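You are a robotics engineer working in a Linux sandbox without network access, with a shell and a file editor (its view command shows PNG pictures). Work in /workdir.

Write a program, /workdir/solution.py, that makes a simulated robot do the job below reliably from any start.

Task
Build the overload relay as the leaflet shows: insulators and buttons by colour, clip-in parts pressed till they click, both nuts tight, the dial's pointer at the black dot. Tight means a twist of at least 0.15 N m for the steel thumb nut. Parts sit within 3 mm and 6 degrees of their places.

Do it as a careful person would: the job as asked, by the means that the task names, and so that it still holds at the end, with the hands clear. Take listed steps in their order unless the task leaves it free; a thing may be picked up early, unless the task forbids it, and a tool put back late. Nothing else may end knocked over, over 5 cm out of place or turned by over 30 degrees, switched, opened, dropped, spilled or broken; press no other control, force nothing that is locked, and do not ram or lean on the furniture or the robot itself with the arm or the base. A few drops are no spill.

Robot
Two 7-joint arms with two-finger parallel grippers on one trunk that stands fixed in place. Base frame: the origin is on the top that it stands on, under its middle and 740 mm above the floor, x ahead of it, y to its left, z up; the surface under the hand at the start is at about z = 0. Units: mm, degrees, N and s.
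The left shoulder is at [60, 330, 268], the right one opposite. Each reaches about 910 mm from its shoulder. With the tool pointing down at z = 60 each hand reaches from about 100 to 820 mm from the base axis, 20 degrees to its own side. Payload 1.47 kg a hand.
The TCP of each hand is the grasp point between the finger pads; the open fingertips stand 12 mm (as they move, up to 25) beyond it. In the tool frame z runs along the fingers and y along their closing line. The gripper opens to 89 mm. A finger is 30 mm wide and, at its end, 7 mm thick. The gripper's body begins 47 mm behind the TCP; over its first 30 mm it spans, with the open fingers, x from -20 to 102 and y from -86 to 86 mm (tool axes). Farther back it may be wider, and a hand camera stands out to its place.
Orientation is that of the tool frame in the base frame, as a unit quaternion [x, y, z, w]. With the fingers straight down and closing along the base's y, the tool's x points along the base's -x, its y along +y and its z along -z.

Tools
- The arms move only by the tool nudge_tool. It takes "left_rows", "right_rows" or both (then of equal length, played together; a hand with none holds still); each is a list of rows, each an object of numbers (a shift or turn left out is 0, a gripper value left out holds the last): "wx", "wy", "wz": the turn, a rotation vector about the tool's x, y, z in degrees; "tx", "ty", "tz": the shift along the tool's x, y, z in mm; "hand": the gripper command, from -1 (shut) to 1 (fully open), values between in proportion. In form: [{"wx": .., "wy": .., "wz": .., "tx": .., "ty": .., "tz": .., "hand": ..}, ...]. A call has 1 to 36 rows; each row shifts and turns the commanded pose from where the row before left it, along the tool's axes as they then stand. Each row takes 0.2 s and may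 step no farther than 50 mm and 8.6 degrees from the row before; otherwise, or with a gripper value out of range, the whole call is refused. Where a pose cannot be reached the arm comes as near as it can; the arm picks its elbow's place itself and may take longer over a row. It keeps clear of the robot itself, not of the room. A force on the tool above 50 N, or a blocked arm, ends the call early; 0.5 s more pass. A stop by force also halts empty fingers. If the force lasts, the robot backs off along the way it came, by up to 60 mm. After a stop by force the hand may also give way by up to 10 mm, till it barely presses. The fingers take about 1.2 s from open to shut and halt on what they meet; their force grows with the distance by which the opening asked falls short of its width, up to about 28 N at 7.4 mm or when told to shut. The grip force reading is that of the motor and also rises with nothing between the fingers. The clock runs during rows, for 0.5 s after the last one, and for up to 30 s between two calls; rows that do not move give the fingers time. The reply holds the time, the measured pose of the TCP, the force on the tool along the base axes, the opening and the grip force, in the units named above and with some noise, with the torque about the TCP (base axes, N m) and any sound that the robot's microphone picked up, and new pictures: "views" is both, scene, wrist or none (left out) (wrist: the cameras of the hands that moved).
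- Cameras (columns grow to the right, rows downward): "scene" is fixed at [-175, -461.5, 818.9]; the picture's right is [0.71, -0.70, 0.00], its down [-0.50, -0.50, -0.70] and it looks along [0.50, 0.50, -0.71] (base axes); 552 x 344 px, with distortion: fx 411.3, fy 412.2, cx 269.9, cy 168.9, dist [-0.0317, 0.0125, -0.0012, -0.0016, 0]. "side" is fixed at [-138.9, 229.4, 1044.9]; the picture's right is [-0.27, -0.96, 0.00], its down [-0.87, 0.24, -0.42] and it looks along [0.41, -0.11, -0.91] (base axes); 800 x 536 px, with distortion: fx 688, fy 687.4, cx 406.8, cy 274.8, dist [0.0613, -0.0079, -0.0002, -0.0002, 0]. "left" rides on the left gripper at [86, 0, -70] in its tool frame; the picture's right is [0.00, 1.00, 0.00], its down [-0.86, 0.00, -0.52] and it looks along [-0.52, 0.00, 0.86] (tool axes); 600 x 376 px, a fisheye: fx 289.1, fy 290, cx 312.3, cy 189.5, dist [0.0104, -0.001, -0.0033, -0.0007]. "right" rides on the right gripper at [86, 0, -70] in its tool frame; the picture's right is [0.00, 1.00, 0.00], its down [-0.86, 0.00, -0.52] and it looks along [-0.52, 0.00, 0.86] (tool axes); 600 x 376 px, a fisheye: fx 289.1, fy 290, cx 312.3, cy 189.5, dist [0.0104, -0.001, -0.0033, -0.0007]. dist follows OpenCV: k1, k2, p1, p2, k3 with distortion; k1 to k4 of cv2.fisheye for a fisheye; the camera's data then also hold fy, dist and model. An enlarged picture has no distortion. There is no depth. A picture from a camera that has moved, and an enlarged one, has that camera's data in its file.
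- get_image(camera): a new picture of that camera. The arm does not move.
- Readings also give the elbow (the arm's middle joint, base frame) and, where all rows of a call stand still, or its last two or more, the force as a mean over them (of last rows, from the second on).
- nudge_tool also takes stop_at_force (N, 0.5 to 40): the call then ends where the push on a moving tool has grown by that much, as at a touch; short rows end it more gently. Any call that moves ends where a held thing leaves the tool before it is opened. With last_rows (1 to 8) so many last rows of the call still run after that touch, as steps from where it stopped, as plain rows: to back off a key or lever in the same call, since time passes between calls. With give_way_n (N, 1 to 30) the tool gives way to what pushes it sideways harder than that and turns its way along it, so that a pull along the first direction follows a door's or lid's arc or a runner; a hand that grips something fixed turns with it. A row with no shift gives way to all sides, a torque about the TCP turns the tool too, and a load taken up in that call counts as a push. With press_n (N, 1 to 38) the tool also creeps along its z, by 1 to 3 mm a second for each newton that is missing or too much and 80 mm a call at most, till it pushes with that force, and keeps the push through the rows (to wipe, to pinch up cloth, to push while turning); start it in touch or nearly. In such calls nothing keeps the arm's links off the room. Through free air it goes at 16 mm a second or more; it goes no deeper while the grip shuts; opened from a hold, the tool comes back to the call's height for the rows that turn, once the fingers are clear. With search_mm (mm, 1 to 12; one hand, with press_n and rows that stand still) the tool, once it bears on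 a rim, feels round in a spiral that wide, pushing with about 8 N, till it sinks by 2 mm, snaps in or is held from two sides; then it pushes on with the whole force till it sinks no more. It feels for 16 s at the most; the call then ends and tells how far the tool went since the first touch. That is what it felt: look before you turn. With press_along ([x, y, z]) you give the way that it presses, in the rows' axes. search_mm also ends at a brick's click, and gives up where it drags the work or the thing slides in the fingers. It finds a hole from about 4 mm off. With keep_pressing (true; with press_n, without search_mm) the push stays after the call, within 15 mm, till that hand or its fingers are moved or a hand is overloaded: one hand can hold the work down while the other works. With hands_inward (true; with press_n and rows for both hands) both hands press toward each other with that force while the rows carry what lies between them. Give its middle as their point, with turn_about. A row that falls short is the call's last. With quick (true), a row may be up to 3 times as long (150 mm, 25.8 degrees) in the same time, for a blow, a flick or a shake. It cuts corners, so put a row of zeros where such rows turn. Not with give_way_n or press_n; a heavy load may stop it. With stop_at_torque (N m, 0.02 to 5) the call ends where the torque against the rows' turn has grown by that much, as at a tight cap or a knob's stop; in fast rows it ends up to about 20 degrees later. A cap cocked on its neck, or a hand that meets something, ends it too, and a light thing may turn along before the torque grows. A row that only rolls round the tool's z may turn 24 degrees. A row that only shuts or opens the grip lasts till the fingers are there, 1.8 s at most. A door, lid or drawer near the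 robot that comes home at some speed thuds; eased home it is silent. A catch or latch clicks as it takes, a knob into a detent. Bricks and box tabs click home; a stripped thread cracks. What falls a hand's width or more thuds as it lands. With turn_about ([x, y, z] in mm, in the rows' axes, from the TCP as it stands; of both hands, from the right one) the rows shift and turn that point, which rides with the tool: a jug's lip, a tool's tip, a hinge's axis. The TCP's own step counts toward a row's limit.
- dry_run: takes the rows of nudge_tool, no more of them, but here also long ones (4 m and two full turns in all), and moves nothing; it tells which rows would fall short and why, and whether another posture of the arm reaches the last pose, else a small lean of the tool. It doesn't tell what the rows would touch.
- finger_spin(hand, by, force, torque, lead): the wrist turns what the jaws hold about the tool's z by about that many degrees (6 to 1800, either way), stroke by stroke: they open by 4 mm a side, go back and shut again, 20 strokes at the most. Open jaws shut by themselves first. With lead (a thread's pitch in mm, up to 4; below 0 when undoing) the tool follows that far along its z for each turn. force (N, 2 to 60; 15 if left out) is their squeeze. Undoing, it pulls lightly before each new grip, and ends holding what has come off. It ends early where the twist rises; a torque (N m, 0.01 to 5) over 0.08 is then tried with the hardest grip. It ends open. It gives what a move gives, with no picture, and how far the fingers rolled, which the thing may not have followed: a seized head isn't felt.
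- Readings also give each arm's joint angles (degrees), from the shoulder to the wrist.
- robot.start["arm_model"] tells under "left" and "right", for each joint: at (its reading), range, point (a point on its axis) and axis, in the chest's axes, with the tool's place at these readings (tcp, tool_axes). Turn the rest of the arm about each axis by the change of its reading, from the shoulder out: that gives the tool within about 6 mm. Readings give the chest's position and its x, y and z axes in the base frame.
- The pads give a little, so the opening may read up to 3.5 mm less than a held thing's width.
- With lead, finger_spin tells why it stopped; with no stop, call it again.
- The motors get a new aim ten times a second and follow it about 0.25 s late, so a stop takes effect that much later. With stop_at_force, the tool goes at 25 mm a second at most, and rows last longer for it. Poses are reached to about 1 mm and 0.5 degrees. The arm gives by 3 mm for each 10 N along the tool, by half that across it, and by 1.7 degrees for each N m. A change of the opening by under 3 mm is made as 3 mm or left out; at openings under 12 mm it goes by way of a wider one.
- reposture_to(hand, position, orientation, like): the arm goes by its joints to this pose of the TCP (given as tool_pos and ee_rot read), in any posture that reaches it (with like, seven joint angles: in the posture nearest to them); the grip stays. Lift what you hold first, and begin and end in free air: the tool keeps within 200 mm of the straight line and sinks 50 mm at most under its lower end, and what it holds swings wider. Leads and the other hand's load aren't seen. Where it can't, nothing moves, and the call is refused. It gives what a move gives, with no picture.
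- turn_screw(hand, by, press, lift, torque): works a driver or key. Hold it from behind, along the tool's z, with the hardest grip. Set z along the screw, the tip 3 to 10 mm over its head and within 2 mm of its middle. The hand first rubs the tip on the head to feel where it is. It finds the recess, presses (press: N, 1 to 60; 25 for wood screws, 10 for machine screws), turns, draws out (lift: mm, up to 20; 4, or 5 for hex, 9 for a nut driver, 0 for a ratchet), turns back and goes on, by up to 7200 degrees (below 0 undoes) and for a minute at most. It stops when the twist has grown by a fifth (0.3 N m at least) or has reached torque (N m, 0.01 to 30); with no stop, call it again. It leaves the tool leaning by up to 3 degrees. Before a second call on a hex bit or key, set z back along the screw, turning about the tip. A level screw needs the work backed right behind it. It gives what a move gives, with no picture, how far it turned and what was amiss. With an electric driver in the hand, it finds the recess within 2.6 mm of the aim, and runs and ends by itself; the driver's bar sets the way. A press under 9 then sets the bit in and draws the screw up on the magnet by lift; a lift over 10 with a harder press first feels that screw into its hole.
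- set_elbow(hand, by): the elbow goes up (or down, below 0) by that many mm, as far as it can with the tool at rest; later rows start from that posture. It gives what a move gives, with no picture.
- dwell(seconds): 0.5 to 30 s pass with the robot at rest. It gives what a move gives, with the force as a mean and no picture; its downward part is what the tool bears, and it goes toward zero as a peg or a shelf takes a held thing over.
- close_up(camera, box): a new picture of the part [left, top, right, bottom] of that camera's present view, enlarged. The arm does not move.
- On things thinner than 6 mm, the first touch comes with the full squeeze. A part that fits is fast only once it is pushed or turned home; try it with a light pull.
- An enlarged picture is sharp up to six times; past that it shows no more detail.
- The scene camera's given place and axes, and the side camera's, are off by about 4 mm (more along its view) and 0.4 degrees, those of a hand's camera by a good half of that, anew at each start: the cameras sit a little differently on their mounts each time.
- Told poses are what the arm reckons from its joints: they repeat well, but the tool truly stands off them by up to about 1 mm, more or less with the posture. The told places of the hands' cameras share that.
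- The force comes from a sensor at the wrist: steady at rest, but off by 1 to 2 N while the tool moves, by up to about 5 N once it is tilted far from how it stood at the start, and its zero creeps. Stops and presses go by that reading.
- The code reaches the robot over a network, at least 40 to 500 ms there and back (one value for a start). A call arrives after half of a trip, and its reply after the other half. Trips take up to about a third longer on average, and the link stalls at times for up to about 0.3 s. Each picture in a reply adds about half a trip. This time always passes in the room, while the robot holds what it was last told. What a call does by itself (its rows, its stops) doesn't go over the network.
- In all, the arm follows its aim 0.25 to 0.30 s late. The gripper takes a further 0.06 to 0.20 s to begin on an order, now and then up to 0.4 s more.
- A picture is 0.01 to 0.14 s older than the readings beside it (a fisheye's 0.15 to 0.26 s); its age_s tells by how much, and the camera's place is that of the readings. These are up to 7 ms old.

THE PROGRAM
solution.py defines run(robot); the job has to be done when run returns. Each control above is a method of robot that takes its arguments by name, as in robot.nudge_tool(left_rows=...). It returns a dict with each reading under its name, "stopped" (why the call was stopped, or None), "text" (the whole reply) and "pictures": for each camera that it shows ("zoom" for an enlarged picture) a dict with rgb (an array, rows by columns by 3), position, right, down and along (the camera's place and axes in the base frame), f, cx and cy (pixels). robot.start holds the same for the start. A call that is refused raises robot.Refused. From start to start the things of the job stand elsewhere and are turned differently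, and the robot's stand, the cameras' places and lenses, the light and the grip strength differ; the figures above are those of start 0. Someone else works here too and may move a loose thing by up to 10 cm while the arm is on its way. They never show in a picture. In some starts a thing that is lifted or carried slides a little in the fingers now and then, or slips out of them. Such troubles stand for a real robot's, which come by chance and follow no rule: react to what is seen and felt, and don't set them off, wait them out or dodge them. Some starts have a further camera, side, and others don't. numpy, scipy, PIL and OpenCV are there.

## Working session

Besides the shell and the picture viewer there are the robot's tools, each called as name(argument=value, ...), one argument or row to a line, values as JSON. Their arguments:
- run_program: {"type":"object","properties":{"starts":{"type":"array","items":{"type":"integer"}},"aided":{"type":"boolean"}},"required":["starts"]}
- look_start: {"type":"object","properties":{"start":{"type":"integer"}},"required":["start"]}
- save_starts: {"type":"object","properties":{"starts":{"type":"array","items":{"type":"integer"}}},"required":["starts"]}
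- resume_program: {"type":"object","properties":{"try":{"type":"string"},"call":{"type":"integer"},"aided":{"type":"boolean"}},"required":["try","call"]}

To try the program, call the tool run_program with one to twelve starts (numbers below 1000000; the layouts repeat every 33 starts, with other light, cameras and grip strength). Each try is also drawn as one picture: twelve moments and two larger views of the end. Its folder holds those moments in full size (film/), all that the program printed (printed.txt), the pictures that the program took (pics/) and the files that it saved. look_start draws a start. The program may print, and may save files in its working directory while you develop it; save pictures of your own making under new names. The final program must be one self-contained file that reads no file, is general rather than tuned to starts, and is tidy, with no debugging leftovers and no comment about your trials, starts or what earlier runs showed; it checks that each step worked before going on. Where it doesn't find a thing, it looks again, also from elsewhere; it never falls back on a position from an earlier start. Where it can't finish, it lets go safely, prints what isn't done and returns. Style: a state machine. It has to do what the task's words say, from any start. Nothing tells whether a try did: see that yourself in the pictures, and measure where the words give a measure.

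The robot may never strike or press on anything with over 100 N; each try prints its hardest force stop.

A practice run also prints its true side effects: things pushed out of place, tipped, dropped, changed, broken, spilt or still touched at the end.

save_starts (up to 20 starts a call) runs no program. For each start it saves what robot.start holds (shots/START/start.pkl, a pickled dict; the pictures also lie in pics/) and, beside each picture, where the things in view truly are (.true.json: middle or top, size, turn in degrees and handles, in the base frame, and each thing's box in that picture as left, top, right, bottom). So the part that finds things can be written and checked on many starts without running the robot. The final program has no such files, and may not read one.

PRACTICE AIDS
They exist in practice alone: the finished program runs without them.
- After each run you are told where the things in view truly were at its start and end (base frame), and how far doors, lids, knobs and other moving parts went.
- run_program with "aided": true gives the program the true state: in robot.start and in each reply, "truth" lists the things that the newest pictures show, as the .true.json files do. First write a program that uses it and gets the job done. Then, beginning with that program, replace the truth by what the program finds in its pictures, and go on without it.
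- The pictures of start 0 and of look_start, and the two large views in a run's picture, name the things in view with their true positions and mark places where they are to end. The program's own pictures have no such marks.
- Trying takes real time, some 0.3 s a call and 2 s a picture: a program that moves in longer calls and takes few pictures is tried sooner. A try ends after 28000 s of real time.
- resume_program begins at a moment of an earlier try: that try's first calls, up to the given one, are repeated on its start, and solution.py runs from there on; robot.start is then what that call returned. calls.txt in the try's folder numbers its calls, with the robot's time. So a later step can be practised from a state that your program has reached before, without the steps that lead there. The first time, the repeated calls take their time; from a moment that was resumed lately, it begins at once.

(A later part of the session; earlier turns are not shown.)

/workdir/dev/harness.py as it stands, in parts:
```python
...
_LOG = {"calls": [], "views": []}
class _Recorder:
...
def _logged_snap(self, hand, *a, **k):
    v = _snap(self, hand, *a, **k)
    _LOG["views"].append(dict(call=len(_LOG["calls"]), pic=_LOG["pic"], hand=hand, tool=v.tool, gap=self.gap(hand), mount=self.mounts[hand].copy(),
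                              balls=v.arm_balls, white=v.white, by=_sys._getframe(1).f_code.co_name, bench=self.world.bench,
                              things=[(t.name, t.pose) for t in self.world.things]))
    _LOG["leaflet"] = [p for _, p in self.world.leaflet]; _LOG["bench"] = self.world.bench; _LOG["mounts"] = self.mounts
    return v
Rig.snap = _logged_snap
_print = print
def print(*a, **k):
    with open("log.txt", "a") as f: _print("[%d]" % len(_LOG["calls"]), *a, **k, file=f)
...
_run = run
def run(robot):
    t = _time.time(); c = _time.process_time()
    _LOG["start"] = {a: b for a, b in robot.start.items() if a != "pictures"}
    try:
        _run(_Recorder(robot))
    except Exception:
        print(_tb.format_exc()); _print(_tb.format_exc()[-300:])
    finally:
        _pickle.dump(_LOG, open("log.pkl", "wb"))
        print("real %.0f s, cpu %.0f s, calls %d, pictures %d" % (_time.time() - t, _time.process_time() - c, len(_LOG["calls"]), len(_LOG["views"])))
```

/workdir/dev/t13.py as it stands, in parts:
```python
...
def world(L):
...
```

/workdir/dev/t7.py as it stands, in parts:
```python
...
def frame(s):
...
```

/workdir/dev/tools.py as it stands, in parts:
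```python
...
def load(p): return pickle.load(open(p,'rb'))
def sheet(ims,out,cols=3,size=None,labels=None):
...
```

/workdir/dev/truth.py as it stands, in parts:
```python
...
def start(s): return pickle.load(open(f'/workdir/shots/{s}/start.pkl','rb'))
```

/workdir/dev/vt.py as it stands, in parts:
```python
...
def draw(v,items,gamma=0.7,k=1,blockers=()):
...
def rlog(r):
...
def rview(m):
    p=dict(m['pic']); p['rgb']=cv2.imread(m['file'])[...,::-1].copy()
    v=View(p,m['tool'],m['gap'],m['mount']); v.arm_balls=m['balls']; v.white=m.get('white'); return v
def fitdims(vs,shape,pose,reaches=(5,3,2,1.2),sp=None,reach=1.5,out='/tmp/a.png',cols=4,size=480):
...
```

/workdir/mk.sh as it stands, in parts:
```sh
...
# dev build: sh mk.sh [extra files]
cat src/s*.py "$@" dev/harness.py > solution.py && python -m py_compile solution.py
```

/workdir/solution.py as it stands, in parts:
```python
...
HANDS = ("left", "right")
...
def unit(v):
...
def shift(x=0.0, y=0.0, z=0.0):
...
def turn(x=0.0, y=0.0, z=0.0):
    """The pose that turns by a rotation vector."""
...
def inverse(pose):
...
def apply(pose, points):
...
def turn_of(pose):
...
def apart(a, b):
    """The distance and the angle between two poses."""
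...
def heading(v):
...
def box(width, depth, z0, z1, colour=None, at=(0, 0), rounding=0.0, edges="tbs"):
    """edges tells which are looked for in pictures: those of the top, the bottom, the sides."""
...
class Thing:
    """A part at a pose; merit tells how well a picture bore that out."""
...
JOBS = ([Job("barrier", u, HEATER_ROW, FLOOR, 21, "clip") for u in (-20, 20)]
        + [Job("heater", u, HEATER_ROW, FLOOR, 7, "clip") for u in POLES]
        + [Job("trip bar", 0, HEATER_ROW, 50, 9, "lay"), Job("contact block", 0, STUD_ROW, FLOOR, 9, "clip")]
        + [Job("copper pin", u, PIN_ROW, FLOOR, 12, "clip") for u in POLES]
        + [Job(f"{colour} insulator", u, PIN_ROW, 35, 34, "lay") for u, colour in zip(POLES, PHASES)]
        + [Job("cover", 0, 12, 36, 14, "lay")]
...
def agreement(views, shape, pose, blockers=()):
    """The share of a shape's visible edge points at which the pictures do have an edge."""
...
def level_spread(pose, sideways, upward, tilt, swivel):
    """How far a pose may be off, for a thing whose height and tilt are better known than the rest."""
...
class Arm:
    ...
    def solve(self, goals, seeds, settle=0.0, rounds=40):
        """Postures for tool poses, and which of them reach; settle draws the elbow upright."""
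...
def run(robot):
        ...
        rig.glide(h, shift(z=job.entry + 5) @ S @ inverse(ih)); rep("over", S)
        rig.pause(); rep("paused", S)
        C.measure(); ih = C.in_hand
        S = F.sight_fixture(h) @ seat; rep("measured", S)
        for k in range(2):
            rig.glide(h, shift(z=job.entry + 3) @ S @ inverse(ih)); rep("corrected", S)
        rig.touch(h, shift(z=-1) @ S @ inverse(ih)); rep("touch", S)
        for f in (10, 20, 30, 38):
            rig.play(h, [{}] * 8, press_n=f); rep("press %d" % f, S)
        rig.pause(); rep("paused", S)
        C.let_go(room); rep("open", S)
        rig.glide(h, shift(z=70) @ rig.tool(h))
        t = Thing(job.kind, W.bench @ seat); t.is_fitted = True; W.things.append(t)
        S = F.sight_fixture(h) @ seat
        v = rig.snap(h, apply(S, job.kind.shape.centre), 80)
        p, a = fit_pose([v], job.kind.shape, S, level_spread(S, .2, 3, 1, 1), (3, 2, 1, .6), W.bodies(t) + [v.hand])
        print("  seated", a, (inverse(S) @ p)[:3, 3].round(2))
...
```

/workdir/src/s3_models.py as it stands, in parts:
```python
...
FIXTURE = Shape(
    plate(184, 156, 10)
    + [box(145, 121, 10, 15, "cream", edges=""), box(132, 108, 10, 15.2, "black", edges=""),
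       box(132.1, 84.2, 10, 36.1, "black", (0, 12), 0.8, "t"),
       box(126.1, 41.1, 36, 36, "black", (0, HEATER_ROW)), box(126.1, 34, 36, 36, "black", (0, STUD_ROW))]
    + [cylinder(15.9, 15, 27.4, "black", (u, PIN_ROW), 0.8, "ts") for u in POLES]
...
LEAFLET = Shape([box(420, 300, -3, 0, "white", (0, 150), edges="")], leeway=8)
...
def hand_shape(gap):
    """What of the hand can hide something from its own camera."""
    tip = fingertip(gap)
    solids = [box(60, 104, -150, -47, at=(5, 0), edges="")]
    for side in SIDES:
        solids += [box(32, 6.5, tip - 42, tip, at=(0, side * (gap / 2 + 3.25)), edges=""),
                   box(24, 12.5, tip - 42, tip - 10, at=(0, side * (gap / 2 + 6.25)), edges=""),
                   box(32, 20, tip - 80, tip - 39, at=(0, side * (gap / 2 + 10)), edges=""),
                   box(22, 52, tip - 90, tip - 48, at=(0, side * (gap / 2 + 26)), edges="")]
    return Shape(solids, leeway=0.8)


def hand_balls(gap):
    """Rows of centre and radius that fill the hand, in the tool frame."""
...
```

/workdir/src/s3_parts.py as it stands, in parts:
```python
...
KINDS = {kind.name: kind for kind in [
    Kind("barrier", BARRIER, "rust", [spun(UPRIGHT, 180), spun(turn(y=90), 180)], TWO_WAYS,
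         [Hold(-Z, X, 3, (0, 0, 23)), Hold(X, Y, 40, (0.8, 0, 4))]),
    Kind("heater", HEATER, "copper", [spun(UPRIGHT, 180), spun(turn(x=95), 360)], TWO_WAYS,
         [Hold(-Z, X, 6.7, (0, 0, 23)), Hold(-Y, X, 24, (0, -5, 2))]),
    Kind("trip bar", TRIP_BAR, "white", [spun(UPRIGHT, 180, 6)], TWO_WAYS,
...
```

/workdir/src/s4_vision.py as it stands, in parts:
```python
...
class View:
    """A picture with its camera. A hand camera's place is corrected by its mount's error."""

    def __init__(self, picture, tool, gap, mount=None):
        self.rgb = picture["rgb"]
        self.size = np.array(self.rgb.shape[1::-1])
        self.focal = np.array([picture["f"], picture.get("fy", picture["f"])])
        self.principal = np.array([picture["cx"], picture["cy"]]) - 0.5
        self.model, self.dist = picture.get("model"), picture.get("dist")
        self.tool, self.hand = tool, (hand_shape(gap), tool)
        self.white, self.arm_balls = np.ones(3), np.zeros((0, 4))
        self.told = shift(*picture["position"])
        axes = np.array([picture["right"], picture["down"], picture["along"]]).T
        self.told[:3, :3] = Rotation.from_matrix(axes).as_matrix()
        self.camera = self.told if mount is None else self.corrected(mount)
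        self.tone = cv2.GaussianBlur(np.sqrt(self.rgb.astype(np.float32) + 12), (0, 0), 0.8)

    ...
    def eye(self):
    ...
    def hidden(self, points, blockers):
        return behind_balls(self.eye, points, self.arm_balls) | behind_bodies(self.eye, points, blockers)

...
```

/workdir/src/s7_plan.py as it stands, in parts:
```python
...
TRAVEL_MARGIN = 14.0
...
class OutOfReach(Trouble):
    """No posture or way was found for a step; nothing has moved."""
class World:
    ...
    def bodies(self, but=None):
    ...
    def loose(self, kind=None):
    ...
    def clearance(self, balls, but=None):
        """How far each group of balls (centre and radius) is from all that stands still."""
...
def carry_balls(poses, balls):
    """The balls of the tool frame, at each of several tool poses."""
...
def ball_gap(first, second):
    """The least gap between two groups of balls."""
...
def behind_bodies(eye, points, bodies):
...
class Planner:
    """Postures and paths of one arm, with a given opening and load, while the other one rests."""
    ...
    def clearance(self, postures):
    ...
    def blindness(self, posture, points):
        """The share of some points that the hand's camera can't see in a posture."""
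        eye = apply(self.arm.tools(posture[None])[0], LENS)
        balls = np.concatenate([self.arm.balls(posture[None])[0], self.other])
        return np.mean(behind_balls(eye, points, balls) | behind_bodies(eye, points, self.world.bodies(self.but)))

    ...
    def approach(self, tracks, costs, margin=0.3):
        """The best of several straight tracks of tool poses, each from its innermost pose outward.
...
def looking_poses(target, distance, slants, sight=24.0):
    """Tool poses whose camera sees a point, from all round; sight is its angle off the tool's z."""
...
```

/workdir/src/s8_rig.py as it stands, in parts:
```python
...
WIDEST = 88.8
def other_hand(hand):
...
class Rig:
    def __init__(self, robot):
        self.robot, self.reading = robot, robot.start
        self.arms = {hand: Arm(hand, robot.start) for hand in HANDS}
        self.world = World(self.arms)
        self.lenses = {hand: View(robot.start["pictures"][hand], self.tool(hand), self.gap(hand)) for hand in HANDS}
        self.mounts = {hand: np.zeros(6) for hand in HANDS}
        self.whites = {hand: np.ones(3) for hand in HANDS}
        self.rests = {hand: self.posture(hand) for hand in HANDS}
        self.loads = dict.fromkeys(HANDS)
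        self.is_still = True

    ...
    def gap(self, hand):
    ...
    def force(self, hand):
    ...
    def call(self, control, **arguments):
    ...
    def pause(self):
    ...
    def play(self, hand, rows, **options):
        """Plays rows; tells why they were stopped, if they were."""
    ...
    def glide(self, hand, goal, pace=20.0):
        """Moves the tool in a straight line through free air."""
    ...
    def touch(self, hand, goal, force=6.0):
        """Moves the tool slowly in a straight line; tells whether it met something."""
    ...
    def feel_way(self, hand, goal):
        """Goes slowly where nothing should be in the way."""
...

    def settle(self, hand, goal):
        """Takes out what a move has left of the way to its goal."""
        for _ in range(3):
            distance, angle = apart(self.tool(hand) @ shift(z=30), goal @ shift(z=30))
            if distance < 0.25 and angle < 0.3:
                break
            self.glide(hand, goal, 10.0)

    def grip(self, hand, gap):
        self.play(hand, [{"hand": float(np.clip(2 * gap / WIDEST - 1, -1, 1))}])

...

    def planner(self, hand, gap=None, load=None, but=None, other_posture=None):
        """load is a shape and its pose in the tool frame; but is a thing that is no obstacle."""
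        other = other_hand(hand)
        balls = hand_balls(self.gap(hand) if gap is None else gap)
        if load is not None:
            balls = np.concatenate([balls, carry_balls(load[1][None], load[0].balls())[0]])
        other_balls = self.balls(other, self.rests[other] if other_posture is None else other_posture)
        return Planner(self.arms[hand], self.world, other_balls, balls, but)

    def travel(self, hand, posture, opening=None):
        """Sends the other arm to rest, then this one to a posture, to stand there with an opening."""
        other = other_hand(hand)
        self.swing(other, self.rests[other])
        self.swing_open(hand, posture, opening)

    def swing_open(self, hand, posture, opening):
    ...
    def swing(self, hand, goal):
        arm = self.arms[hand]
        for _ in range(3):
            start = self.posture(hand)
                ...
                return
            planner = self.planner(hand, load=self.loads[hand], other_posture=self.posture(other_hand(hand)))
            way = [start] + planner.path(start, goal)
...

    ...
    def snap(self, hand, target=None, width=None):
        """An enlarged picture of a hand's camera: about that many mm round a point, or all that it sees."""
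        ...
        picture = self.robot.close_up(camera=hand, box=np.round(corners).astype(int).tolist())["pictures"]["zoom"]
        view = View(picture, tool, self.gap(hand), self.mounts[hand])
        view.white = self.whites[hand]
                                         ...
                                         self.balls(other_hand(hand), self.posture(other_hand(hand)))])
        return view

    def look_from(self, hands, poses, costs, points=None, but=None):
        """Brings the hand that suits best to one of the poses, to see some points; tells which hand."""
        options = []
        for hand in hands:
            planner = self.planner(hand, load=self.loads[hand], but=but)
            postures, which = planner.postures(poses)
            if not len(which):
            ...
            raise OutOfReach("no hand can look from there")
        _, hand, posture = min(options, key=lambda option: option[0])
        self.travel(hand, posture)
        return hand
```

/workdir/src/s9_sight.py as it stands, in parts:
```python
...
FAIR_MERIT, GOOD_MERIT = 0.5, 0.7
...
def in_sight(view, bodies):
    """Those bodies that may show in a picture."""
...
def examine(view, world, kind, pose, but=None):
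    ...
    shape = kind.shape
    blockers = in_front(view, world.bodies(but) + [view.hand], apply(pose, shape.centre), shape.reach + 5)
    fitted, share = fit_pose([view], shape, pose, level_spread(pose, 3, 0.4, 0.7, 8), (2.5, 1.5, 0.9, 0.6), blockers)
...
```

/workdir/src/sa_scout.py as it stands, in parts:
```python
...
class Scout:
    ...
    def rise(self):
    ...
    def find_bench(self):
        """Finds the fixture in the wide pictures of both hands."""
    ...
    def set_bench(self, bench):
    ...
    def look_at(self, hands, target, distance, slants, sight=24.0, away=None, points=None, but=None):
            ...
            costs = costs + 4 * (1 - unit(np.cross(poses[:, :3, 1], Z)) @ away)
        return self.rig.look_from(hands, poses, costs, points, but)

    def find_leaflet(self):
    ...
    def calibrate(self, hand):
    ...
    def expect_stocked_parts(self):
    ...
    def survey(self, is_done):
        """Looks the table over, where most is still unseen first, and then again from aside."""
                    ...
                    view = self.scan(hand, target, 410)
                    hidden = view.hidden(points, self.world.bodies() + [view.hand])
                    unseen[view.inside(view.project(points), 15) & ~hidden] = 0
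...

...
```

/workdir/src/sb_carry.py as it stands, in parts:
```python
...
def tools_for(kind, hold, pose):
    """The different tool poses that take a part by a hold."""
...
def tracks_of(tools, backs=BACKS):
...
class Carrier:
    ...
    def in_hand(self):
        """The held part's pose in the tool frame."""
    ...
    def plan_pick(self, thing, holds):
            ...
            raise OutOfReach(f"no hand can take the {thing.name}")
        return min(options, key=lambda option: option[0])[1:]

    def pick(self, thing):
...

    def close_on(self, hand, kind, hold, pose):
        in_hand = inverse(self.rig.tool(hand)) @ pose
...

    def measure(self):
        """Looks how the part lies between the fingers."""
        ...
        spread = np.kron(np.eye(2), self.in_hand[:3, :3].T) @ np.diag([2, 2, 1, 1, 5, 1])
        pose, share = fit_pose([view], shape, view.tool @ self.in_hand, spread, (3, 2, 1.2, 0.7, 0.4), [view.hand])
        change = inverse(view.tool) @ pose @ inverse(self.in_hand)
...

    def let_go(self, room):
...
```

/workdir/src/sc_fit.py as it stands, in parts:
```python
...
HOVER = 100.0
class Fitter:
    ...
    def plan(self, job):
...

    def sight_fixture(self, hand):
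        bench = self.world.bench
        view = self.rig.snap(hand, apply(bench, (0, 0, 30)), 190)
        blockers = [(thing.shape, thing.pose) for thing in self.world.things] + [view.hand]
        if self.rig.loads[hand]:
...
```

```bash
cd /workdir && grep -v calib runs/013_start1/log.txt | cut -c1-230 | head -95; tail -1 runs/013_start1/log.txt
```

```text
[4] bench [np.float32(0.88554), np.float32(0.86920685)] [310. -69.  -5.] -88.0
[8] leaflet left 1.0 [  0. 190.] 1.2612425462290956e-16
[39] found trip bar [435.3  87.7  -2. ] [0.99 0.98 1.   1.   1.  ]
[40] found heater [ 410.3 -141.4    3.7] [0.93 0.7  1.   1.   1.  ]
[41] found heater [166.6  64.5   3.6] [0.84 0.76 1.   1.   1.  ]
[42] found heater [ 120.8 -109.9    3.4] [0.81 0.79 1.   1.   1.  ]
[42] found blue insulator [ 121.1 -155.     6.2] [0.98 0.88 1.   1.   1.  ]
[43] found red insulator [ 119.7 -227.7    6.2] [0.98 0.87 1.   1.   1.  ]
[43] found blue button [ 173.  -234.3    0.8] [0.86 0.96 1.   1.   1.  ]
[45] found red button [432.7 -48.2   0.7] [0.85 0.95 1.   1.   1.  ]
[47] found yellow insulator [ 193.8 -324.3    6.3] [0.97 0.89 1.   1.   1.  ]
[52] found cover [ 484.3 -420.2   13.6] [0.82 0.95 0.99 1.   1.  ]
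[53] found dial [ 289.4 -459.3    0.4] [0.95 0.99 1.   1.   1.  ]
[54] found thumb nut [ 189.7 -475.8    0.3] [0.86 1.   1.   1.   1.  ]
[55] found thumb nut [ 364.5 -354.8    0.4] [0.98 0.97 1.   1.   1.  ]
[61] found contact block [501.4 296.7   6.2] [0.9  0.95 1.   1.   1.  ]
[63] pick barrier right 3 17 [  61.   43.    0.   73.   -0.   64. -121.]
[70]   seen [0.93 1.   0.94 1.   1.  ] [0.17 0.12]
[73]   seen [0.91 1.   0.87 1.   1.  ] [0.38 0.15]
[75]   gap 2.9 3
[78]   in hand 1.0 [-0.15  0.81 -0.19] [ 0.4 -0.2  0.2]
[81]   in hand 1.0 [ 0.37 -0.24 -0.27] [-0.1 -0.6  0.2]
[82]   fixture 0.95 [-0.    0.05 -0.  ] [ 0.05 -0.03  0.01]
[83]     over [ 0.28  0.48 25.48] [0.3 0.1 0.1] [0.1 0.2 0.1] gap 2.9 STOP None {'time_s': 109.1}
[84]     paused [ 0.47  0.47 25.78] [ 0.3 -0.   0.1] [ 0.   0.3 -0.4] gap 2.9 STOP None {'time_s': 110.2}
[85]   in hand 1.0 [ 0.45  0.01 -0.29] [-0.   0.2  0.2]
[86]   fixture 0.96 [-0.23 -0.02  0.03] [ 0.05 -0.06  0.02]
[86]     measured [ 0.7   0.05 26.05] [ 0.2  0.  -0.1] [ 0.   0.3 -0.4] gap 2.9 STOP None {'time_s': 110.2}
[87]     corrected [-0.41 -0.57 23.96] [-0.4  0.1  0.3] [ 0.   0.2 -0.2] gap 2.9 STOP None {'time_s': 111.2}
[88]     corrected [-0.23 -0.41 23.85] [ 0.2  0.  -0.1] [-0.2  0.3  0. ] gap 2.9 STOP None {'time_s': 112.0}
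[89]     touch [-0.8   0.7  19.75] [ 0.2  0.1 -0.1] [ 0.   0.  -0.2] gap 2.9 STOP stopped in row 4 (right hand): the force on the tool changed by as much as was asked; the commanded pose now lies on the row's line, as far along as
[90]     press 10 [-0.69  0.58  0.05] [ 0.3  0.1 -0.1] [-4.3 -2.5 11.3] gap 2.9 STOP None {'time_s': 115.7}
[91]     press 20 [-0.89  0.59 -0.05] [ 0.3  0.1 -0.3] [-5.  -6.3 20.9] gap 3.2 STOP None {'time_s': 117.8}
[92]     press 30 [-0.89  0.69 -0.15] [ 0.3  0.1 -0.3] [ -8.8 -10.   31.7] gap 3.2 STOP None {'time_s': 120.0}
[93]     press 38 [-1.17  1.3  -1.85] [ 0.3  0.1 -0.3] [-10.4 -11.8  38.3] gap 3.2 STOP None {'time_s': 122.2}
[94]     paused [-1.17  1.3  -1.85] [ 0.3  0.1 -0.3] [-10.5 -12.1  38.3] gap 3.2 STOP None {'time_s': 123.3}
[95]     open [-1.08  1.09 -1.85] [ 0.3  0.1 -0.3] [-0.1  0.  -0.2] gap 12.7 STOP None {'time_s': 125.2}
[98]   fixture 0.92 [-0.39  0.3   0.03] [-0.28 -0.36 -0.07]
[99]   seated 1.0 [-0.08 -0.01  0.96]
[99] pick barrier right 3 17 [  59.   35.    0.   87.   -0.   59. -123.]
[103]   seen [0.92 1.   0.94 1.   1.  ] [0.12 0.16]
[106]   seen [0.96 1.   0.87 1.   1.  ] [0.45 0.08]
[108]   gap 2.9 3
[111]   in hand 1.0 [ 0.01  0.08 -0.17] [-0.2 -0.3  0. ]
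[114]   in hand 1.0 [-0.01  0.38 -0.26] [-0.  -1.1  0. ]
[115]   fixture 0.92 [-0.28  0.15  0.18] [-0.32 -0.25 -0.08]
[116]     over [-0.17 -0.27 25.94] [ 0.1 -0.1 -0.1] [ 0.   0.2 -0.4] gap 2.9 STOP None {'time_s': 149.9}
[117]     paused [-0.08 -0.38 26.14] [ 0.1 -0.1 -0.1] [ 0.3  0.6 -0.2] gap 2.9 STOP None {'time_s': 151.0}
[118]   in hand 1.0 [ 0.29 -0.14 -0.35] [-0.1 -0.6 -0. ]
[119]   fixture 0.93 [-0.64 -0.03  0.07] [-0.22 -0.24 -0.03]
[119]     measured [ 0.39 -0.25 26.61] [ 0.6 -0.1 -0.1] [ 0.3  0.6 -0.2] gap 2.9 STOP None {'time_s': 151.0}
[120]     corrected [ 0.5   0.48 24.02] [ 0.2 -0.1 -0.1] [-0.1  0.3 -0.3] gap 2.9 STOP None {'time_s': 152.0}
[121]     corrected [ 0.3   0.28 24.22] [ 0.2 -0.1 -0.1] [-0.1  0.5 -0.2] gap 2.9 STOP None {'time_s': 152.8}
[122]     touch [-0.33  0.05 19.74] [-0.4  0.   0.4] [0.1 0.6 0.3] gap 2.9 STOP stopped in row 4 (right hand): the force on the tool changed by as much as was asked; the commanded pose now lies on the row's line, as far along as t
[123]     press 10 [-1.    0.57 19.55] [-0.4  0.3  0.4] [-1.2 -0.7  8.9] gap 2.9 STOP None {'time_s': 156.4}
[124]     press 20 [-1.17  0.41  0.22] [0.5 0.1 0.4] [-4.4 -3.5 18.3] gap 2.9 STOP None {'time_s': 158.6}
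[125]     press 30 [-0.98  0.43 -1.87] [0.3 0.1 0.4] [-8.  -7.5 30.9] gap 2.9 STOP None {'time_s': 160.8}
[126]     press 38 [-1.08  0.34 -2.57] [0.  0.2 0.4] [ -9.2 -10.9  40.7] gap 2.9 STOP None {'time_s': 163.0}
[127]     paused [-0.98  0.44 -2.67] [0.  0.2 0.4] [ -9.1 -11.   40.6] gap 2.9 STOP None {'time_s': 164.0}
[128]     open [-0.99  0.14 -2.57] [0.  0.2 0.4] [-0.3  0.4  0. ] gap 12.7 STOP None {'time_s': 166.4}
[131]   fixture 0.86 [-0.56  0.04  0.12] [ 0.13 -0.34 -0.1 ]
[132]   seated 1.0 [-0.09 -0.    0.75]
[132] pick copper pin left 8 22 [ 69.  30.  -0.  94.   0.  56. 146.]
[139]   seen [0.82 0.95 1.   1.   1.  ] [1.59 0.56]
[142]   seen [0.81 0.93 1.   1.   1.  ] [0.66 0.54]
[144]   gap 7.6 8
[147]   in hand 0.69 [0.09 0.31 0.29] [-0.   0.5  0. ]
[150]   in hand 0.72 [0.03 0.22 0.17] [ 0.2  0.  -0. ]
[151]   fixture 0.87 [-0.91  0.94 -0.96] [ 0.35 -0.14 -0.15]
[152]     over [ 0.22 -0.8  16.85] [ 0.  -0.2  0.2] [-0.1 -0.3 -0.4] gap 7.6 STOP None {'time_s': 199.3}
[153]     paused [ 0.42 -0.88 17.15] [ 0.  -0.2  0.2] [-0.2 -0.3 -0.4] gap 7.6 STOP None {'time_s': 200.3}
[154]   in hand 0.54 [0.18 0.31 0.13] [ 0.   0.3 -0. ]
[155]   fixture 0.86 [-0.87  0.73 -0.95] [ 0.26 -0.07 -0.2 ]
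[155]     measured [ 0.12 -0.62 16.89] [0.1 0.2 0.3] [-0.2 -0.3 -0.4] gap 7.6 STOP None {'time_s': 200.3}
[156]     corrected [-0.47  0.17 14.68] [ 0.1  0.2 -0.2] [-0.1 -0.4 -0.4] gap 7.6 STOP None {'time_s': 201.4}
[157]     corrected [-0.03  0.22 15.59] [-0.3 -0.2 -0.3] [-0.2 -0.4 -0.5] gap 7.6 STOP None {'time_s': 202.2}
[158]     touch [-0.4   0.03  1.78] [0.1 0.2 0.3] [-0.2 -0.3  0.6] gap 7.6 STOP stopped in row 6 (left hand): the force on the tool changed by as much as was asked; the commanded pose now lies on the row's line, as far along as th
[159]     press 10 [-1.38  0.34  1.48] [0.1 0.2 0.3] [-1.1  2.5 10.2] gap 7.6 STOP None {'time_s': 206.3}
[160]     press 20 [-1.45  0.42  0.58] [0.1 0.2 0.3] [-3.3  6.9 19.8] gap 7.6 STOP None {'time_s': 208.5, 'heard': 'snap'}
[161]     press 30 [-2.47  1.05 -1.03] [0.1 0.5 0.4] [-6.6 10.5 31.1] gap 7.6 STOP None {'time_s': 210.6}
[162]     press 38 [-2.56  1.03 -1.13] [0.1 0.6 0.4] [-8.3 13.4 37.9] gap 7.6 STOP None {'time_s': 212.8}
[163]     paused [-2.56  1.03 -1.13] [0.1 0.6 0.4] [-8.3 13.4 38. ] gap 7.6 STOP None {'time_s': 213.9}
[164]     open [-2.46  1.26 -0.73] [0.  0.8 0.4] [-0.7 -0.8  0.9] gap 17.7 STOP None {'time_s': 216.0}
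[167]   fixture 0.86 [-0.46  1.08 -0.95] [-0.28  0.19 -0.06]
[168]   seated 0.84303993 [ 0.08 -0.24 -0.51]
[168] pick copper pin left 8 22 [ 70.  38.  -0.  81.   0.  61. 147.]
[172]   seen [0.84 0.95 1.   1.   1.  ] [1.58 0.55]
[175]   seen [0.82 0.93 1.   1.   1.  ] [0.46 0.75]
[177]   gap 7.6 8
[180]   in hand 0.71 [ 0.02 -0.47  0.51] [ 0.1  0.3 -0. ]
[183]   in hand 0.72 [-0.15  0.36  0.19] [ 0.2  0.1 -0. ]
[184]   fixture 0.84 [-0.31  1.34 -1.23] [-0.22  0.26 -0.04]
[185]     over [-0.33  0.01 17.88] [-0.1  0.2 -0.2] [-0.1 -0.4 -0.4] gap 7.6 STOP None {'time_s': 243.2}
[186]     paused [-0.19  0.04 17.67] [-0.1  0.2 -0.2] [-0.1 -0.4 -0.7] gap 7.6 STOP None {'time_s': 244.3}
[187]   in hand 0.67 [-0.02 -0.07  0.28] [0.  0.4 0. ]
[234] real 251 s, cpu 19 s, calls 234, pictures 77
```

```bash
cd /workdir && grep -v calib runs/013_start1/log.txt | tail -32 | grep "touch\|press\|seated" | sed 's/STOP.*{/{/' | cut -c1-150; python - <<'EOF'
import pickle
L=pickle.load(open('/workdir/runs/013_start1/log.pkl','rb'))
for i in (88,89,159):
    n,k,r,t=L['calls'][i]; print(n,[l for l in r['text'].split('\n') if not l.startswith(('left_','right_','chest','left j','right j'))])
import collections
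T=collections.Counter(); N=collections.Counter()
for n,k,r,t in L['calls']: T[n]+=t; N[n]+=1
print(T,N)
print([(i+1,r['heard']) for i,(n,k,r,t) in enumerate(L['calls']) if 'heard' in r])
EOF
cd dev; cat > pic.py <<'EOF'
from vt import *
import sys
L=rlog(sys.argv[1] if sys.argv[1].isdigit() else '/workdir/runs/'+sys.argv[1]); ims=[];lab=[]
size=400
for a in sys.argv[2:]:
    if a.startswith('s'): size=int(a[1:]); continue
    lo,hi=map(int,(a.split('-')*2)[:2])
    for m in L['views']:
        if lo<=m['call']<=hi:
            v=rview(m); ims.append(draw(v,[(KINDS[n].shape if n in KINDS else FIXTURE,p) for n,p in m.get('fits',[])[-1:]],blockers=[v.hand])); lab.append('%d %s'%(m['call'],m['by']))
sheet(ims,'/tmp/a.png',min(len(ims),1600//size),size,lab)
EOF
python pic.py 13 73 85 86 99 142 154 155 168
```

```text
[192]     press 10 [-0.27 -0.01  0.78] [ 0.  -0.1 -0.1] [-0.9  2.   9.7] gap 7.6 {'time_s': 250.0}
[193]     press 20 [-0.77  0.34 -1.02] [-0.   0.2 -0.2] [-3.8  6.4 18.5] gap 7.6 {'time_s': 252.2, 'heard': 'snap'}
[194]     press 30 [-1.72  0.74 -4.02] [-0.1  0.1 -0.1] [-5.9 10.2 29.6] gap 7.6 {'time_s': 254.4}
[195]     press 38 [-1.85  0.79 -4.12] [-0.1  0.3 -0.1] [-7.8 12.1 37.7] gap 7.6 {'time_s': 256.6}
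[201]   seated 0.8278709 [ 0.07 -0.12 -0.28]
[224]     touch [-0.32  0.37  1.06] [-0.  -0.1  0. ] [-0.1 -0.4  0. ] gap 8.0 {'time_s': 288.9, 'stopped in row 6 (left hand)': "the force on the tool
[225]     press 10 [-0.4   0.86  0.75] [0.2 0.  0. ] [-1.1  3.1 11.2] gap 8.0 {'time_s': 291.1}
[226]     press 20 [-0.36  0.39 -0.24] [0.1 0.1 0. ] [-3.3  7.6 19.9] gap 8.0 {'time_s': 293.2, 'heard': 'snap'}
[227]     press 30 [ 0.14  1.45 -3.55] [ 0.1 -0.  -0.2] [-6.8 11.4 30.4] gap 8.0 {'time_s': 295.4}
[228]     press 38 [ 0.08  1.51 -3.74] [0.1 0.1 0. ] [-8.9 15.5 39.2] gap 8.0 {'time_s': 297.6}
[234]   seated 0.8603198 [-0.25 -0.06 -0.01]
nudge_tool ['time_s: 113.3', "stopped in row 4 (right hand): the force on the tool changed by as much as was asked; the commanded pose now lies on the row's line, as far along as the tool got"]
nudge_tool ['time_s: 115.7']
nudge_tool ['time_s: 208.5', 'heard: snap']
Counter({'nudge_tool': 106.26505255699158, 'close_up': 49.82348895072937, 'reposture_to': 45.62697100639343, 'dwell': 30.832589864730835}) Counter({'close_up': 77, 'nudge_tool': 76, 'dwell': 48, 'reposture_to': 33})
[(160, 'snap'), (193, 'snap'), (226, 'snap')]
```

View /tmp/a.png

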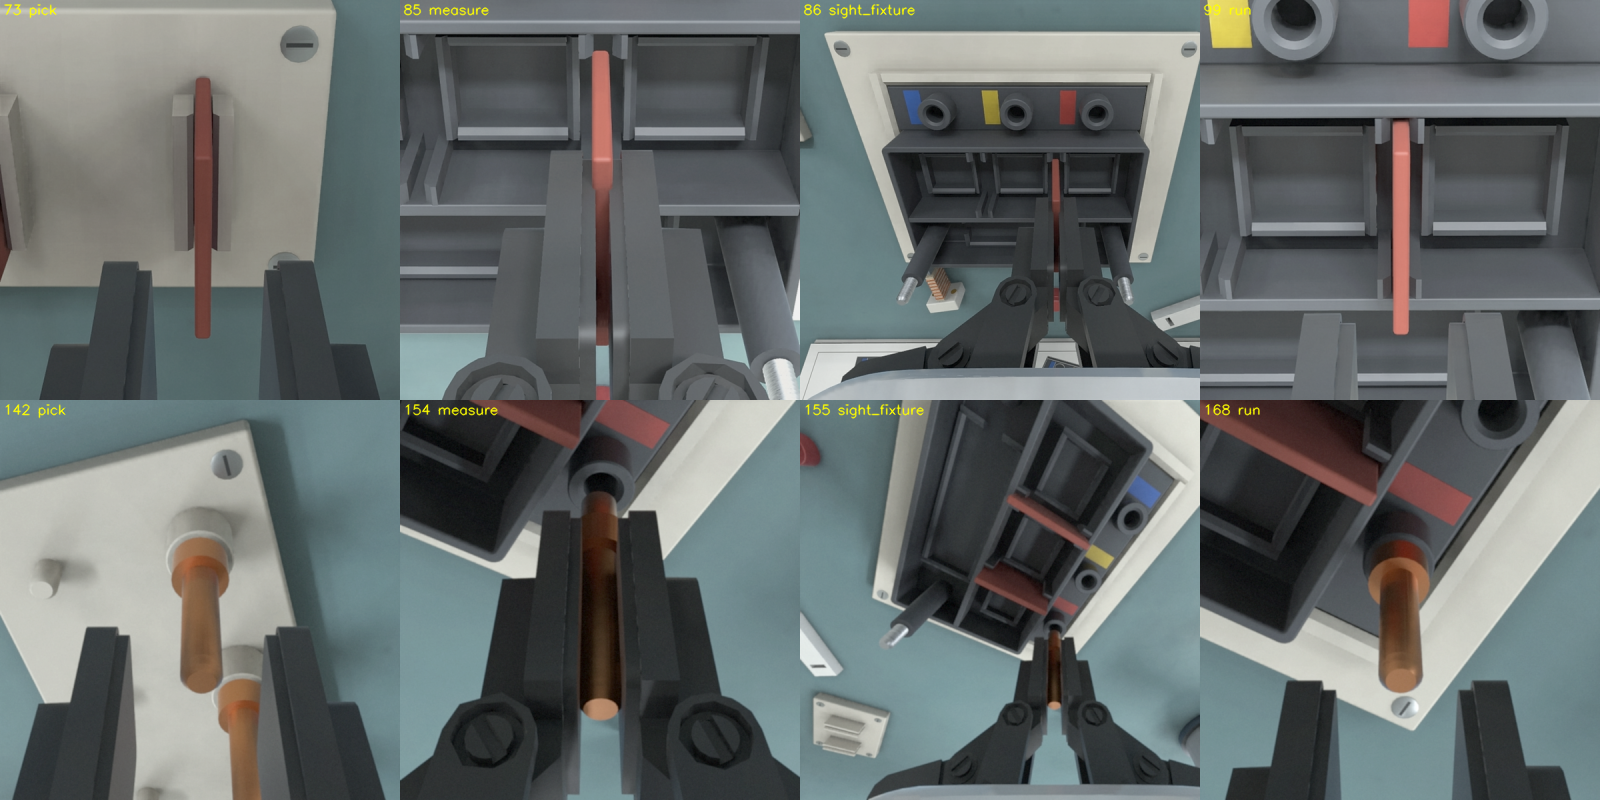

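```bash
cd /workdir
python - <<'EOF'
import re
p='src/s3_models.py'; s=open(p).read()
s=s.replace('''    """What of the hand can hide something from its own camera."""''','''    """What of a hand can hide something from a camera, in the tool frame."""''')
s=s.replace('''at=(5, 0), edges="")]''','''at=(5, 0), edges=""), box(164, 34, -121, -82, at=(24, 0), edges="")]''')
open(p,'w').write(s)
p='src/s4_vision.py'; s=open(p).read()
s=s.replace('''        self.tool, self.hand = tool, (hand_shape(gap), tool)
        self.white, self.arm_balls = np.ones(3), np.zeros((0, 4))
''','''        self.tool, self.white, self.hands, self.arm_balls = tool, np.ones(3), [], np.zeros((0, 4))
''').replace('tool, gap, mount=None','tool, mount=None')
s=s.replace('behind_bodies(self.eye, points, blockers)','behind_bodies(self.eye, points, [*blockers, *self.hands])')
open(p,'w').write(s)
p='src/s9_sight.py'; s=open(p).read()
s=s.replace('self.world.bodies() + [view.hand]','self.world.bodies() + view.hands').replace('world.bodies(but) + [view.hand]','world.bodies(but)')
open(p,'w').write(s)
p='src/sa_scout.py'; s=open(p).read()
s=s.replace(' + [view.hand]','')
s=s.replace('''        return self.rig.look_from(hands, poses, costs, points, but)
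''','''        planners = {hand: self.rig.planner(hand, but=but) for hand in hands}
        hand, posture = self.rig.best_outlook(planners, poses, costs, points)
        self.rig.travel(hand, posture, WIDEST)
        return hand
''')
open(p,'w').write(s)
p='src/s8_rig.py'; s=open(p).read()
s=s.replace('self.tool(hand), self.gap(hand)) for hand in HANDS}','self.tool(hand)) for hand in HANDS}')
a=s.index('        view = View(picture, tool'); b=s.index('        return view')
s=s[:a]+'''        view = View(picture, tool, self.mounts[hand])
        view.white = self.whites[hand]
        view.hands = in_sight(view, [(hand_shape(self.gap(side)), self.tool(side)) for side in HANDS])
        view.arm_balls = np.concatenate([self.arms[side].balls(self.posture(side)[None])[0] for side in HANDS])
'''+s[b:]
s=s.replace('''    def look_from(self, hands, poses, costs, points=None, but=None):
        """Brings the hand that suits best to one of the poses, to see some points; tells which hand."""
        options = []
        for hand in hands:
            planner = self.planner(hand, load=self.loads[hand], but=but)
''','''    def best_outlook(self, planners, poses, costs, points=None):
        """The hand and the posture that suit best to see some points from one of the tool poses."""
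        options = []
        for hand, planner in planners.items():
''').replace('''        _, hand, posture = min(options, key=lambda option: option[0])
        self.travel(hand, posture)
        return hand
''','''        return min(options, key=lambda option: option[0])[1:]
''')
a=s.index('    def settle('); b=s.index('    def grip(')
s=s[:a]+s[b:]
a=s.index('    def planner('); b=s.index('    def travel(')
s=s[:a]+'''    def planner(self, hand, gap=None, load=None, but=None, beside=None):
        """load: a shape and its pose in the tool frame; but: a thing that is no obstacle;
        beside: the postures of the other arm, if it is not to rest."""
        other = other_hand(hand)
        balls = hand_balls(self.gap(hand) if gap is None else gap)
        if load is not None:
            balls = np.concatenate([balls, carry_balls(load[1][None], load[0].balls())[0]])
        other_balls = np.concatenate([self.balls(other, posture) for posture in beside or [self.rests[other]]])
        return Planner(self.arms[hand], self.world, other_balls, balls, but)

'''+s[b:]
s=s.replace('other_posture=self.posture(other_hand(hand)))','beside=[self.posture(other_hand(hand))])')
open(p,'w').write(s)

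p='src/sb_carry.py'; s=open(p).read()
s=s.replace(', (3, 2, 1.2, 0.7, 0.4), [view.hand])',', (3, 2, 1.2, 0.7, 0.4))')
s=s.replace('''    def close_on(''','''    def plan_passing(self):
        """Where the hands can meet, each leaning as much as the other, low and not over the fixture."""
        giver, taker = self.hand, other_hand(self.hand)
        own = hand_balls(self.hold.width + 6)
        across = heading(self.rig.arms[taker].shoulder - self.rig.arms[giver].shoulder)
        places = [(shift(x, y, z) @ turn(z=across + yaw), z / 80 + abs(yaw) / 60)
                  for x in (170, 250, 330) for y in (-160, -80, 0, 80, 160) for z in (80, 120, 170, 240) for yaw in (-30, 0, 30)]
        options = []
        for hold in self.kind.holds:
            for grasp in tools_for(self.kind, hold, self.in_hand) if hold.is_for_fitting else ():
                free = ball_gap(own, carry_balls(grasp[None], hand_balls(hold.width + 12))[0])
                if free > 1:
                    forward = unit(Z - grasp[:3, 2])
                    side = unit(np.cross(0.05 * (X + grasp[:3, 0]) - Z - grasp[:3, 2], forward))
                    meeting = shift(*apply(self.in_hand, self.kind.shape.centre))
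                    meeting[:3, :3] = np.array([forward, side, np.cross(forward, side)]).T
                    for place, cost in places:
                        over_fixture = np.linalg.norm((place - self.world.bench)[:2, 3]) < 120
                        options.append((cost + 3 * over_fixture + hold.cost - 2 * grasp[2, 0], place @ inverse(meeting), hold, grasp))
        options.sort(key=lambda option: option[0])
        planner = self.rig.planner(giver, load=self.rig.loads[giver])
        for _, tool, hold, grasp in options[:600]:
            if self.world.clearance(carry_balls(np.array([tool, tool @ grasp]), own)).min() > TRAVEL_MARGIN + 6:
                giving = planner.approach(tracks_of([tool], (50, 25, 0)), [0], TRAVEL_MARGIN + 5)
                if giving and giving[1] < 2.5:
                    taking = self.rig.planner(taker, hold.width + 12, beside=[giving[2]]).approach(tracks_of([tool @ grasp]), [0])
                    if taking and taking[1] < 2.5:
                        return giving[2], taking[2], hold, inverse(self.in_hand) @ grasp
        raise OutOfReach(f"the {self.kind.name} can't be passed to the other hand")

    def pass_over(self):
        giver, taker, shape, width = self.hand, other_hand(self.hand), self.kind.shape, self.hold.width
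        giving, taking, hold, grasp = self.plan_passing()
        self.rig.travel(giver, giving)
        print("pass", giving.round(), taking.round(), self.rig.tool(giver)[:3, 3].round())
        self.rig.swing_open(taker, taking, hold.width + 12)
        pose = self.rig.tool(giver) @ self.in_hand
        for back in (25, 0):
            view = self.rig.snap(taker, apply(pose, shape.centre), 2 * shape.reach + 24)
            before = pose
            pose, share = fit_pose([view], shape, pose, np.diag([2.5, 2.5, 2.5, 2, 2, 2]), (4, 3, 2, 1.2, 0.7, 0.5))
            print("  offered", round(share, 2), (inverse(before) @ pose)[:3, 3].round(2), turn_of(inverse(before) @ pose).round(1))
            self.rig.feel_way(taker, pose @ grasp @ shift(z=-back))
            print("  short by", np.round(apart(self.rig.tool(taker), pose @ grasp @ shift(z=-back)), 2))
        self.close_on(taker, self.kind, hold, pose)
        print("  forces", self.rig.force(giver), self.rig.force(taker))
        self.rig.grip(giver, width + 8)
        self.rig.loads[giver] = None
        self.rig.glide(giver, self.rig.tool(giver) @ shift(z=-50), 10)
        self.measure()

    def close_on(''')
open(p,'w').write(s)

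p='src/sc_fit.py'; s=open(p).read()
s=s.replace(' + [view.hand]','')
a=s.index('    def sight_fixture')
s=s[:a]+'''    def post_watcher(self, job):
        """Brings the other hand's camera to where it sees the seat from aside."""
        hand, watcher = self.carrier.hand, other_hand(self.carrier.hand)
        target = apply(self.world.bench @ job.seat, (0, 0, job.entry + 10))
        poses = looking_poses(target, 300, (55, 65, 45), 30.0)
        closing = self.rig.tool(hand)[:3, 1]
        costs = np.repeat([0, 0.3, 0.6], len(poses) // 3) + 3 * (poses[:, :3, 1] @ closing) ** 2
        posture = self.rig.posture(hand)
        lowered, _ = self.rig.arms[hand].solve(shift(z=job.seat[2, 3] - HOVER) @ self.rig.tool(hand), posture[None])
        planner = self.rig.planner(watcher, WIDEST, beside=[posture, lowered[0]])
        points = target + np.array([(x, y, z) for x in (-5, 5) for y in (-5, 5) for z in (-5, 5)])
        _, outlook = self.rig.best_outlook({watcher: planner}, poses, costs, points)
        self.rig.swing_open(watcher, outlook, WIDEST)

    def sight_fixture(self, hand):
        bench = self.world.bench
        view = self.rig.snap(hand, apply(bench, (0, 0, 30)), 200)
        blockers = self.world.bodies()[1:] + [(load[0], self.rig.tool(side) @ load[1]) for side, load in self.rig.loads.items() if load]
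        pose, share = fit_pose([view], FIXTURE, bench, level_spread(bench, 2, 2, 0.3, 0.5), (3, 2, 1.3, 0.9, 0.6), in_sight(view, blockers))
        print("  fixture", hand, round(share, 2), (inverse(bench) @ pose)[:3, 3].round(2), turn_of(inverse(bench) @ pose).round(2))
        return pose

    def both_views(self, hand, target, width):
        """Where a hand's camera puts the fixture, and both cameras' pictures of a point, brought to agree on it."""
        benches = {side: self.sight_fixture(side) for side in HANDS}
        views = [self.rig.snap(side, target, width) for side in HANDS]
        for side, view in zip(HANDS, views):
            view.camera = benches[hand] @ inverse(benches[side]) @ view.camera
        return benches[hand], views

    def take_aim(self):
        carrier, shape = self.carrier, self.carrier.kind.shape
        self.rig.pause()
        tool = self.rig.tool(carrier.hand)
        held = tool @ carrier.in_hand
        bench, views = self.both_views(carrier.hand, apply(held, shape.centre), 2 * shape.reach + 20)
        spread = np.kron(np.eye(2), carrier.in_hand[:3, :3].T) @ np.diag([3, 1.5, 3, 1, 5, 1])
        for use in ([views[HANDS.index(carrier.hand)]], views):
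            pose, share = fit_pose(use, shape, held, spread, (3, 2, 1.2, 0.7, 0.4), self.world.bodies())
            print("  aim", len(use), [round(float(agreement([v], shape, pose, self.world.bodies())), 2) for v in use], (inverse(tool) @ pose - carrier.in_hand)[:3, 3].round(2), turn_of(inverse(tool) @ pose @ inverse(carrier.in_hand)).round(1))
        self.rig.loads[carrier.hand] = shape, inverse(tool) @ pose
        return bench


'''
open(p,'w').write(s)

p='src/s7_plan.py'; s=open(p).read()
s=s.replace('''        balls = np.concatenate([self.arm.balls(posture[None])[0], self.other])
''','''        balls = np.concatenate([self.arm.balls(posture[None])[0], self.other[self.other[:, 3] > 12]])
''')
open(p,'w').write(s)

p='dev/harness.py'; s=open(p).read()
s=s.replace('''    _LOG["leaflet"] =''','''    v.meta = _LOG["views"][-1]; v.meta["hands"] = [(self.gap(h), self.tool(h)) for h in HANDS]
    _LOG["leaflet"] =''')
s=s.replace('''_print = print
''','''_fit_pose = fit_pose
def fit_pose(views, shape, pose, *a, **k):
    r = _fit_pose(views, shape, pose, *a, **k)
    name = next((k.name for k in KINDS.values() if k.shape is shape), "fixture")
    for v in views:
        v.meta.setdefault("fits", []).append((name, r[0], pose, r[1])); v.meta["camera"] = v.camera
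    return r
def checkpoint(rig, tag):
    W = rig.world
    _LOG.setdefault("points", {})[len(_LOG["calls"])] = _pickle.dumps(dict(tag=tag, start=_LOG["start"], mounts=rig.mounts, whites=rig.whites, rests=rig.rests, bench=W.bench,
        leaflet=[p for _, p in W.leaflet], things=[(t.name, t.pose, t.merit, t.is_fitted) for t in W.things]))
    print("CHECKPOINT", tag)
def restore(rig, scout):
    S = _STATE; W = rig.world
    rig.mounts, rig.whites, rig.rests = S["mounts"], S["whites"], S["rests"]; scout.set_bench(S["bench"]); W.leaflet = [(LEAFLET, p) for p in S["leaflet"]]
    for n, p, m, f in S["things"]:
        W.things.append(Thing(KINDS[n], p, m)); W.things[-1].is_fitted = f
    rig.pause()
    return S["tag"]
_STATE = None
_print = print
''')
s=s.replace('''    _LOG["start"] = {a: b for a, b in robot.start.items() if a != "pictures"}
    try:
        _run(_Recorder(robot))
''','''    rec = _Recorder(robot)
    if _STATE:
        _LOG["start"] = _STATE["start"]; _LOG["calls"] += [("old", {}, {}, 0)] * _STATE["call"]
        rec.start = dict(_LOG["start"], pictures={h: dict(p, rgb=np.zeros((376, 600, 3), np.uint8)) for h, p in _LOG["start"]["pictures"].items()})
    else:
        _LOG["start"] = dict(robot.start, truth=None, text=None, pictures={h: dict(robot.start["pictures"][h], rgb=None) for h in HANDS})
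    try:
        _run(rec)
''')
open(p,'w').write(s)
p='dev/vt.py'; s=open(p).read()
s=s.replace("v=View(p,m['tool'],m['gap'],m['mount']);","v=View(p,m['tool'],m['mount']); v.camera=m.get('camera',v.camera); v.hands=in_sight(v,[(hand_shape(g),t) for g,t in m.get('hands',[(m['gap'],m['tool'])])]);")
open(p,'w').write(s)
p='dev/pic.py'; s=open(p).read()
s=s.replace("for n,p in m.get('fits',[])[-1:]],blockers=[v.hand])","for n,p,*_ in m.get('fits',[])[-1:]])")
open(p,'w').write(s)
EOF
cat > resume.py <<'EOF'
# python resume.py RUNDIR CALL : appends the checkpoint of that call to solution.py
import pickle,sys,base64
L=pickle.load(open('runs/'+sys.argv[1]+'/log.pkl','rb')); c=int(sys.argv[2])
open('solution.py','a').write('\nimport base64\n_STATE=dict(_pickle.loads(base64.b64decode(%r)),call=%d)\n'%(base64.b64encode(L['points'][c]),c))
EOF
cat > dev/e6.py <<'EOF'
def run(robot):
    rig = Rig(robot); scout = Scout(rig); W = rig.world; first = 0
    if _STATE: first = restore(rig, scout)
    else:
        scout.rise(); scout.find_bench(); hand = scout.find_leaflet()
        scout.calibrate(hand); scout.calibrate(other_hand(hand))
        scout.expect_stocked_parts()
        scout.survey(lambda: all(len([t for t in W.loose(k) if t.merit > GOOD_MERIT]) >= sum(j.kind is k for j in JOBS) for k in KINDS.values()))
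    C = Carrier(rig, scout); F = Fitter(rig, C)
    def rep(tag, seat):
        r = rig.reading; h = C.hand
        p = inverse(seat) @ rig.tool(h) @ ih
        print("   ", tag, p[:3, 3].round(1), turn_of(p).round(1), rig.force(h).round(), "gap", rig.gap(h), (r["stopped"] or "")[:70], r.get("heard", ""))
    for n, job in list(enumerate(JOBS))[first:]:
        checkpoint(rig, n)
        thing = W.loose(job.kind)[0]
        C.pick(thing)
        if not C.hold.is_for_fitting: C.pass_over()
        h = C.hand
        seat, posture, room = F.plan(job)
        rig.travel(h, posture)
        F.post_watcher(job)
        rig.glide(h, shift(z=max(job.entry, 25 if n < 7 else 0) + 8) @ W.bench @ seat @ inverse(C.in_hand))
        S = F.take_aim() @ seat; ih = C.in_hand
        rig.glide(h, shift(z=job.entry + 3) @ S @ inverse(ih), 5); rep("corrected", S)
        rig.touch(h, shift(z=-1) @ S @ inverse(ih)); rep("touch", S)
        if job.fastening == "screw":
            for k in range(3):
                rig.call("finger_spin", hand=h, by=1800, torque=0.25, lead=1.0); rep("spin", S)
                print([l for l in rig.reading['text'].split('\n') if not l.startswith(('left_','right_','chest','left j','right j'))])
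                if rig.reading["stopped"]: break
        else:
            for f in (10, 17, 24):
                rig.play(h, [{}] * 8, press_n=f); rep("press %d" % f, S)
                if "heard" in rig.reading: break
        C.let_go(room); rep("open", S)
        rig.glide(h, shift(z=HOVER - job.seat[2, 3]) @ rig.tool(h))
        t = Thing(job.kind, W.bench @ seat); t.is_fitted = True; W.things.append(t)
        B, views = F.both_views(h, t.centre, 2 * t.shape.reach + 20); S = B @ seat
        p, a = fit_pose(views, job.kind.shape, S, level_spread(S, 1, 3, 2, 2), (3, 2, 1, .6), W.bodies(t))
        print("  seated", round(a, 2), (inverse(S) @ p)[:3, 3].round(2), turn_of(inverse(S) @ p).round(1))
EOF
sh mk.sh dev/e6.py
```

```text
(no output)
```

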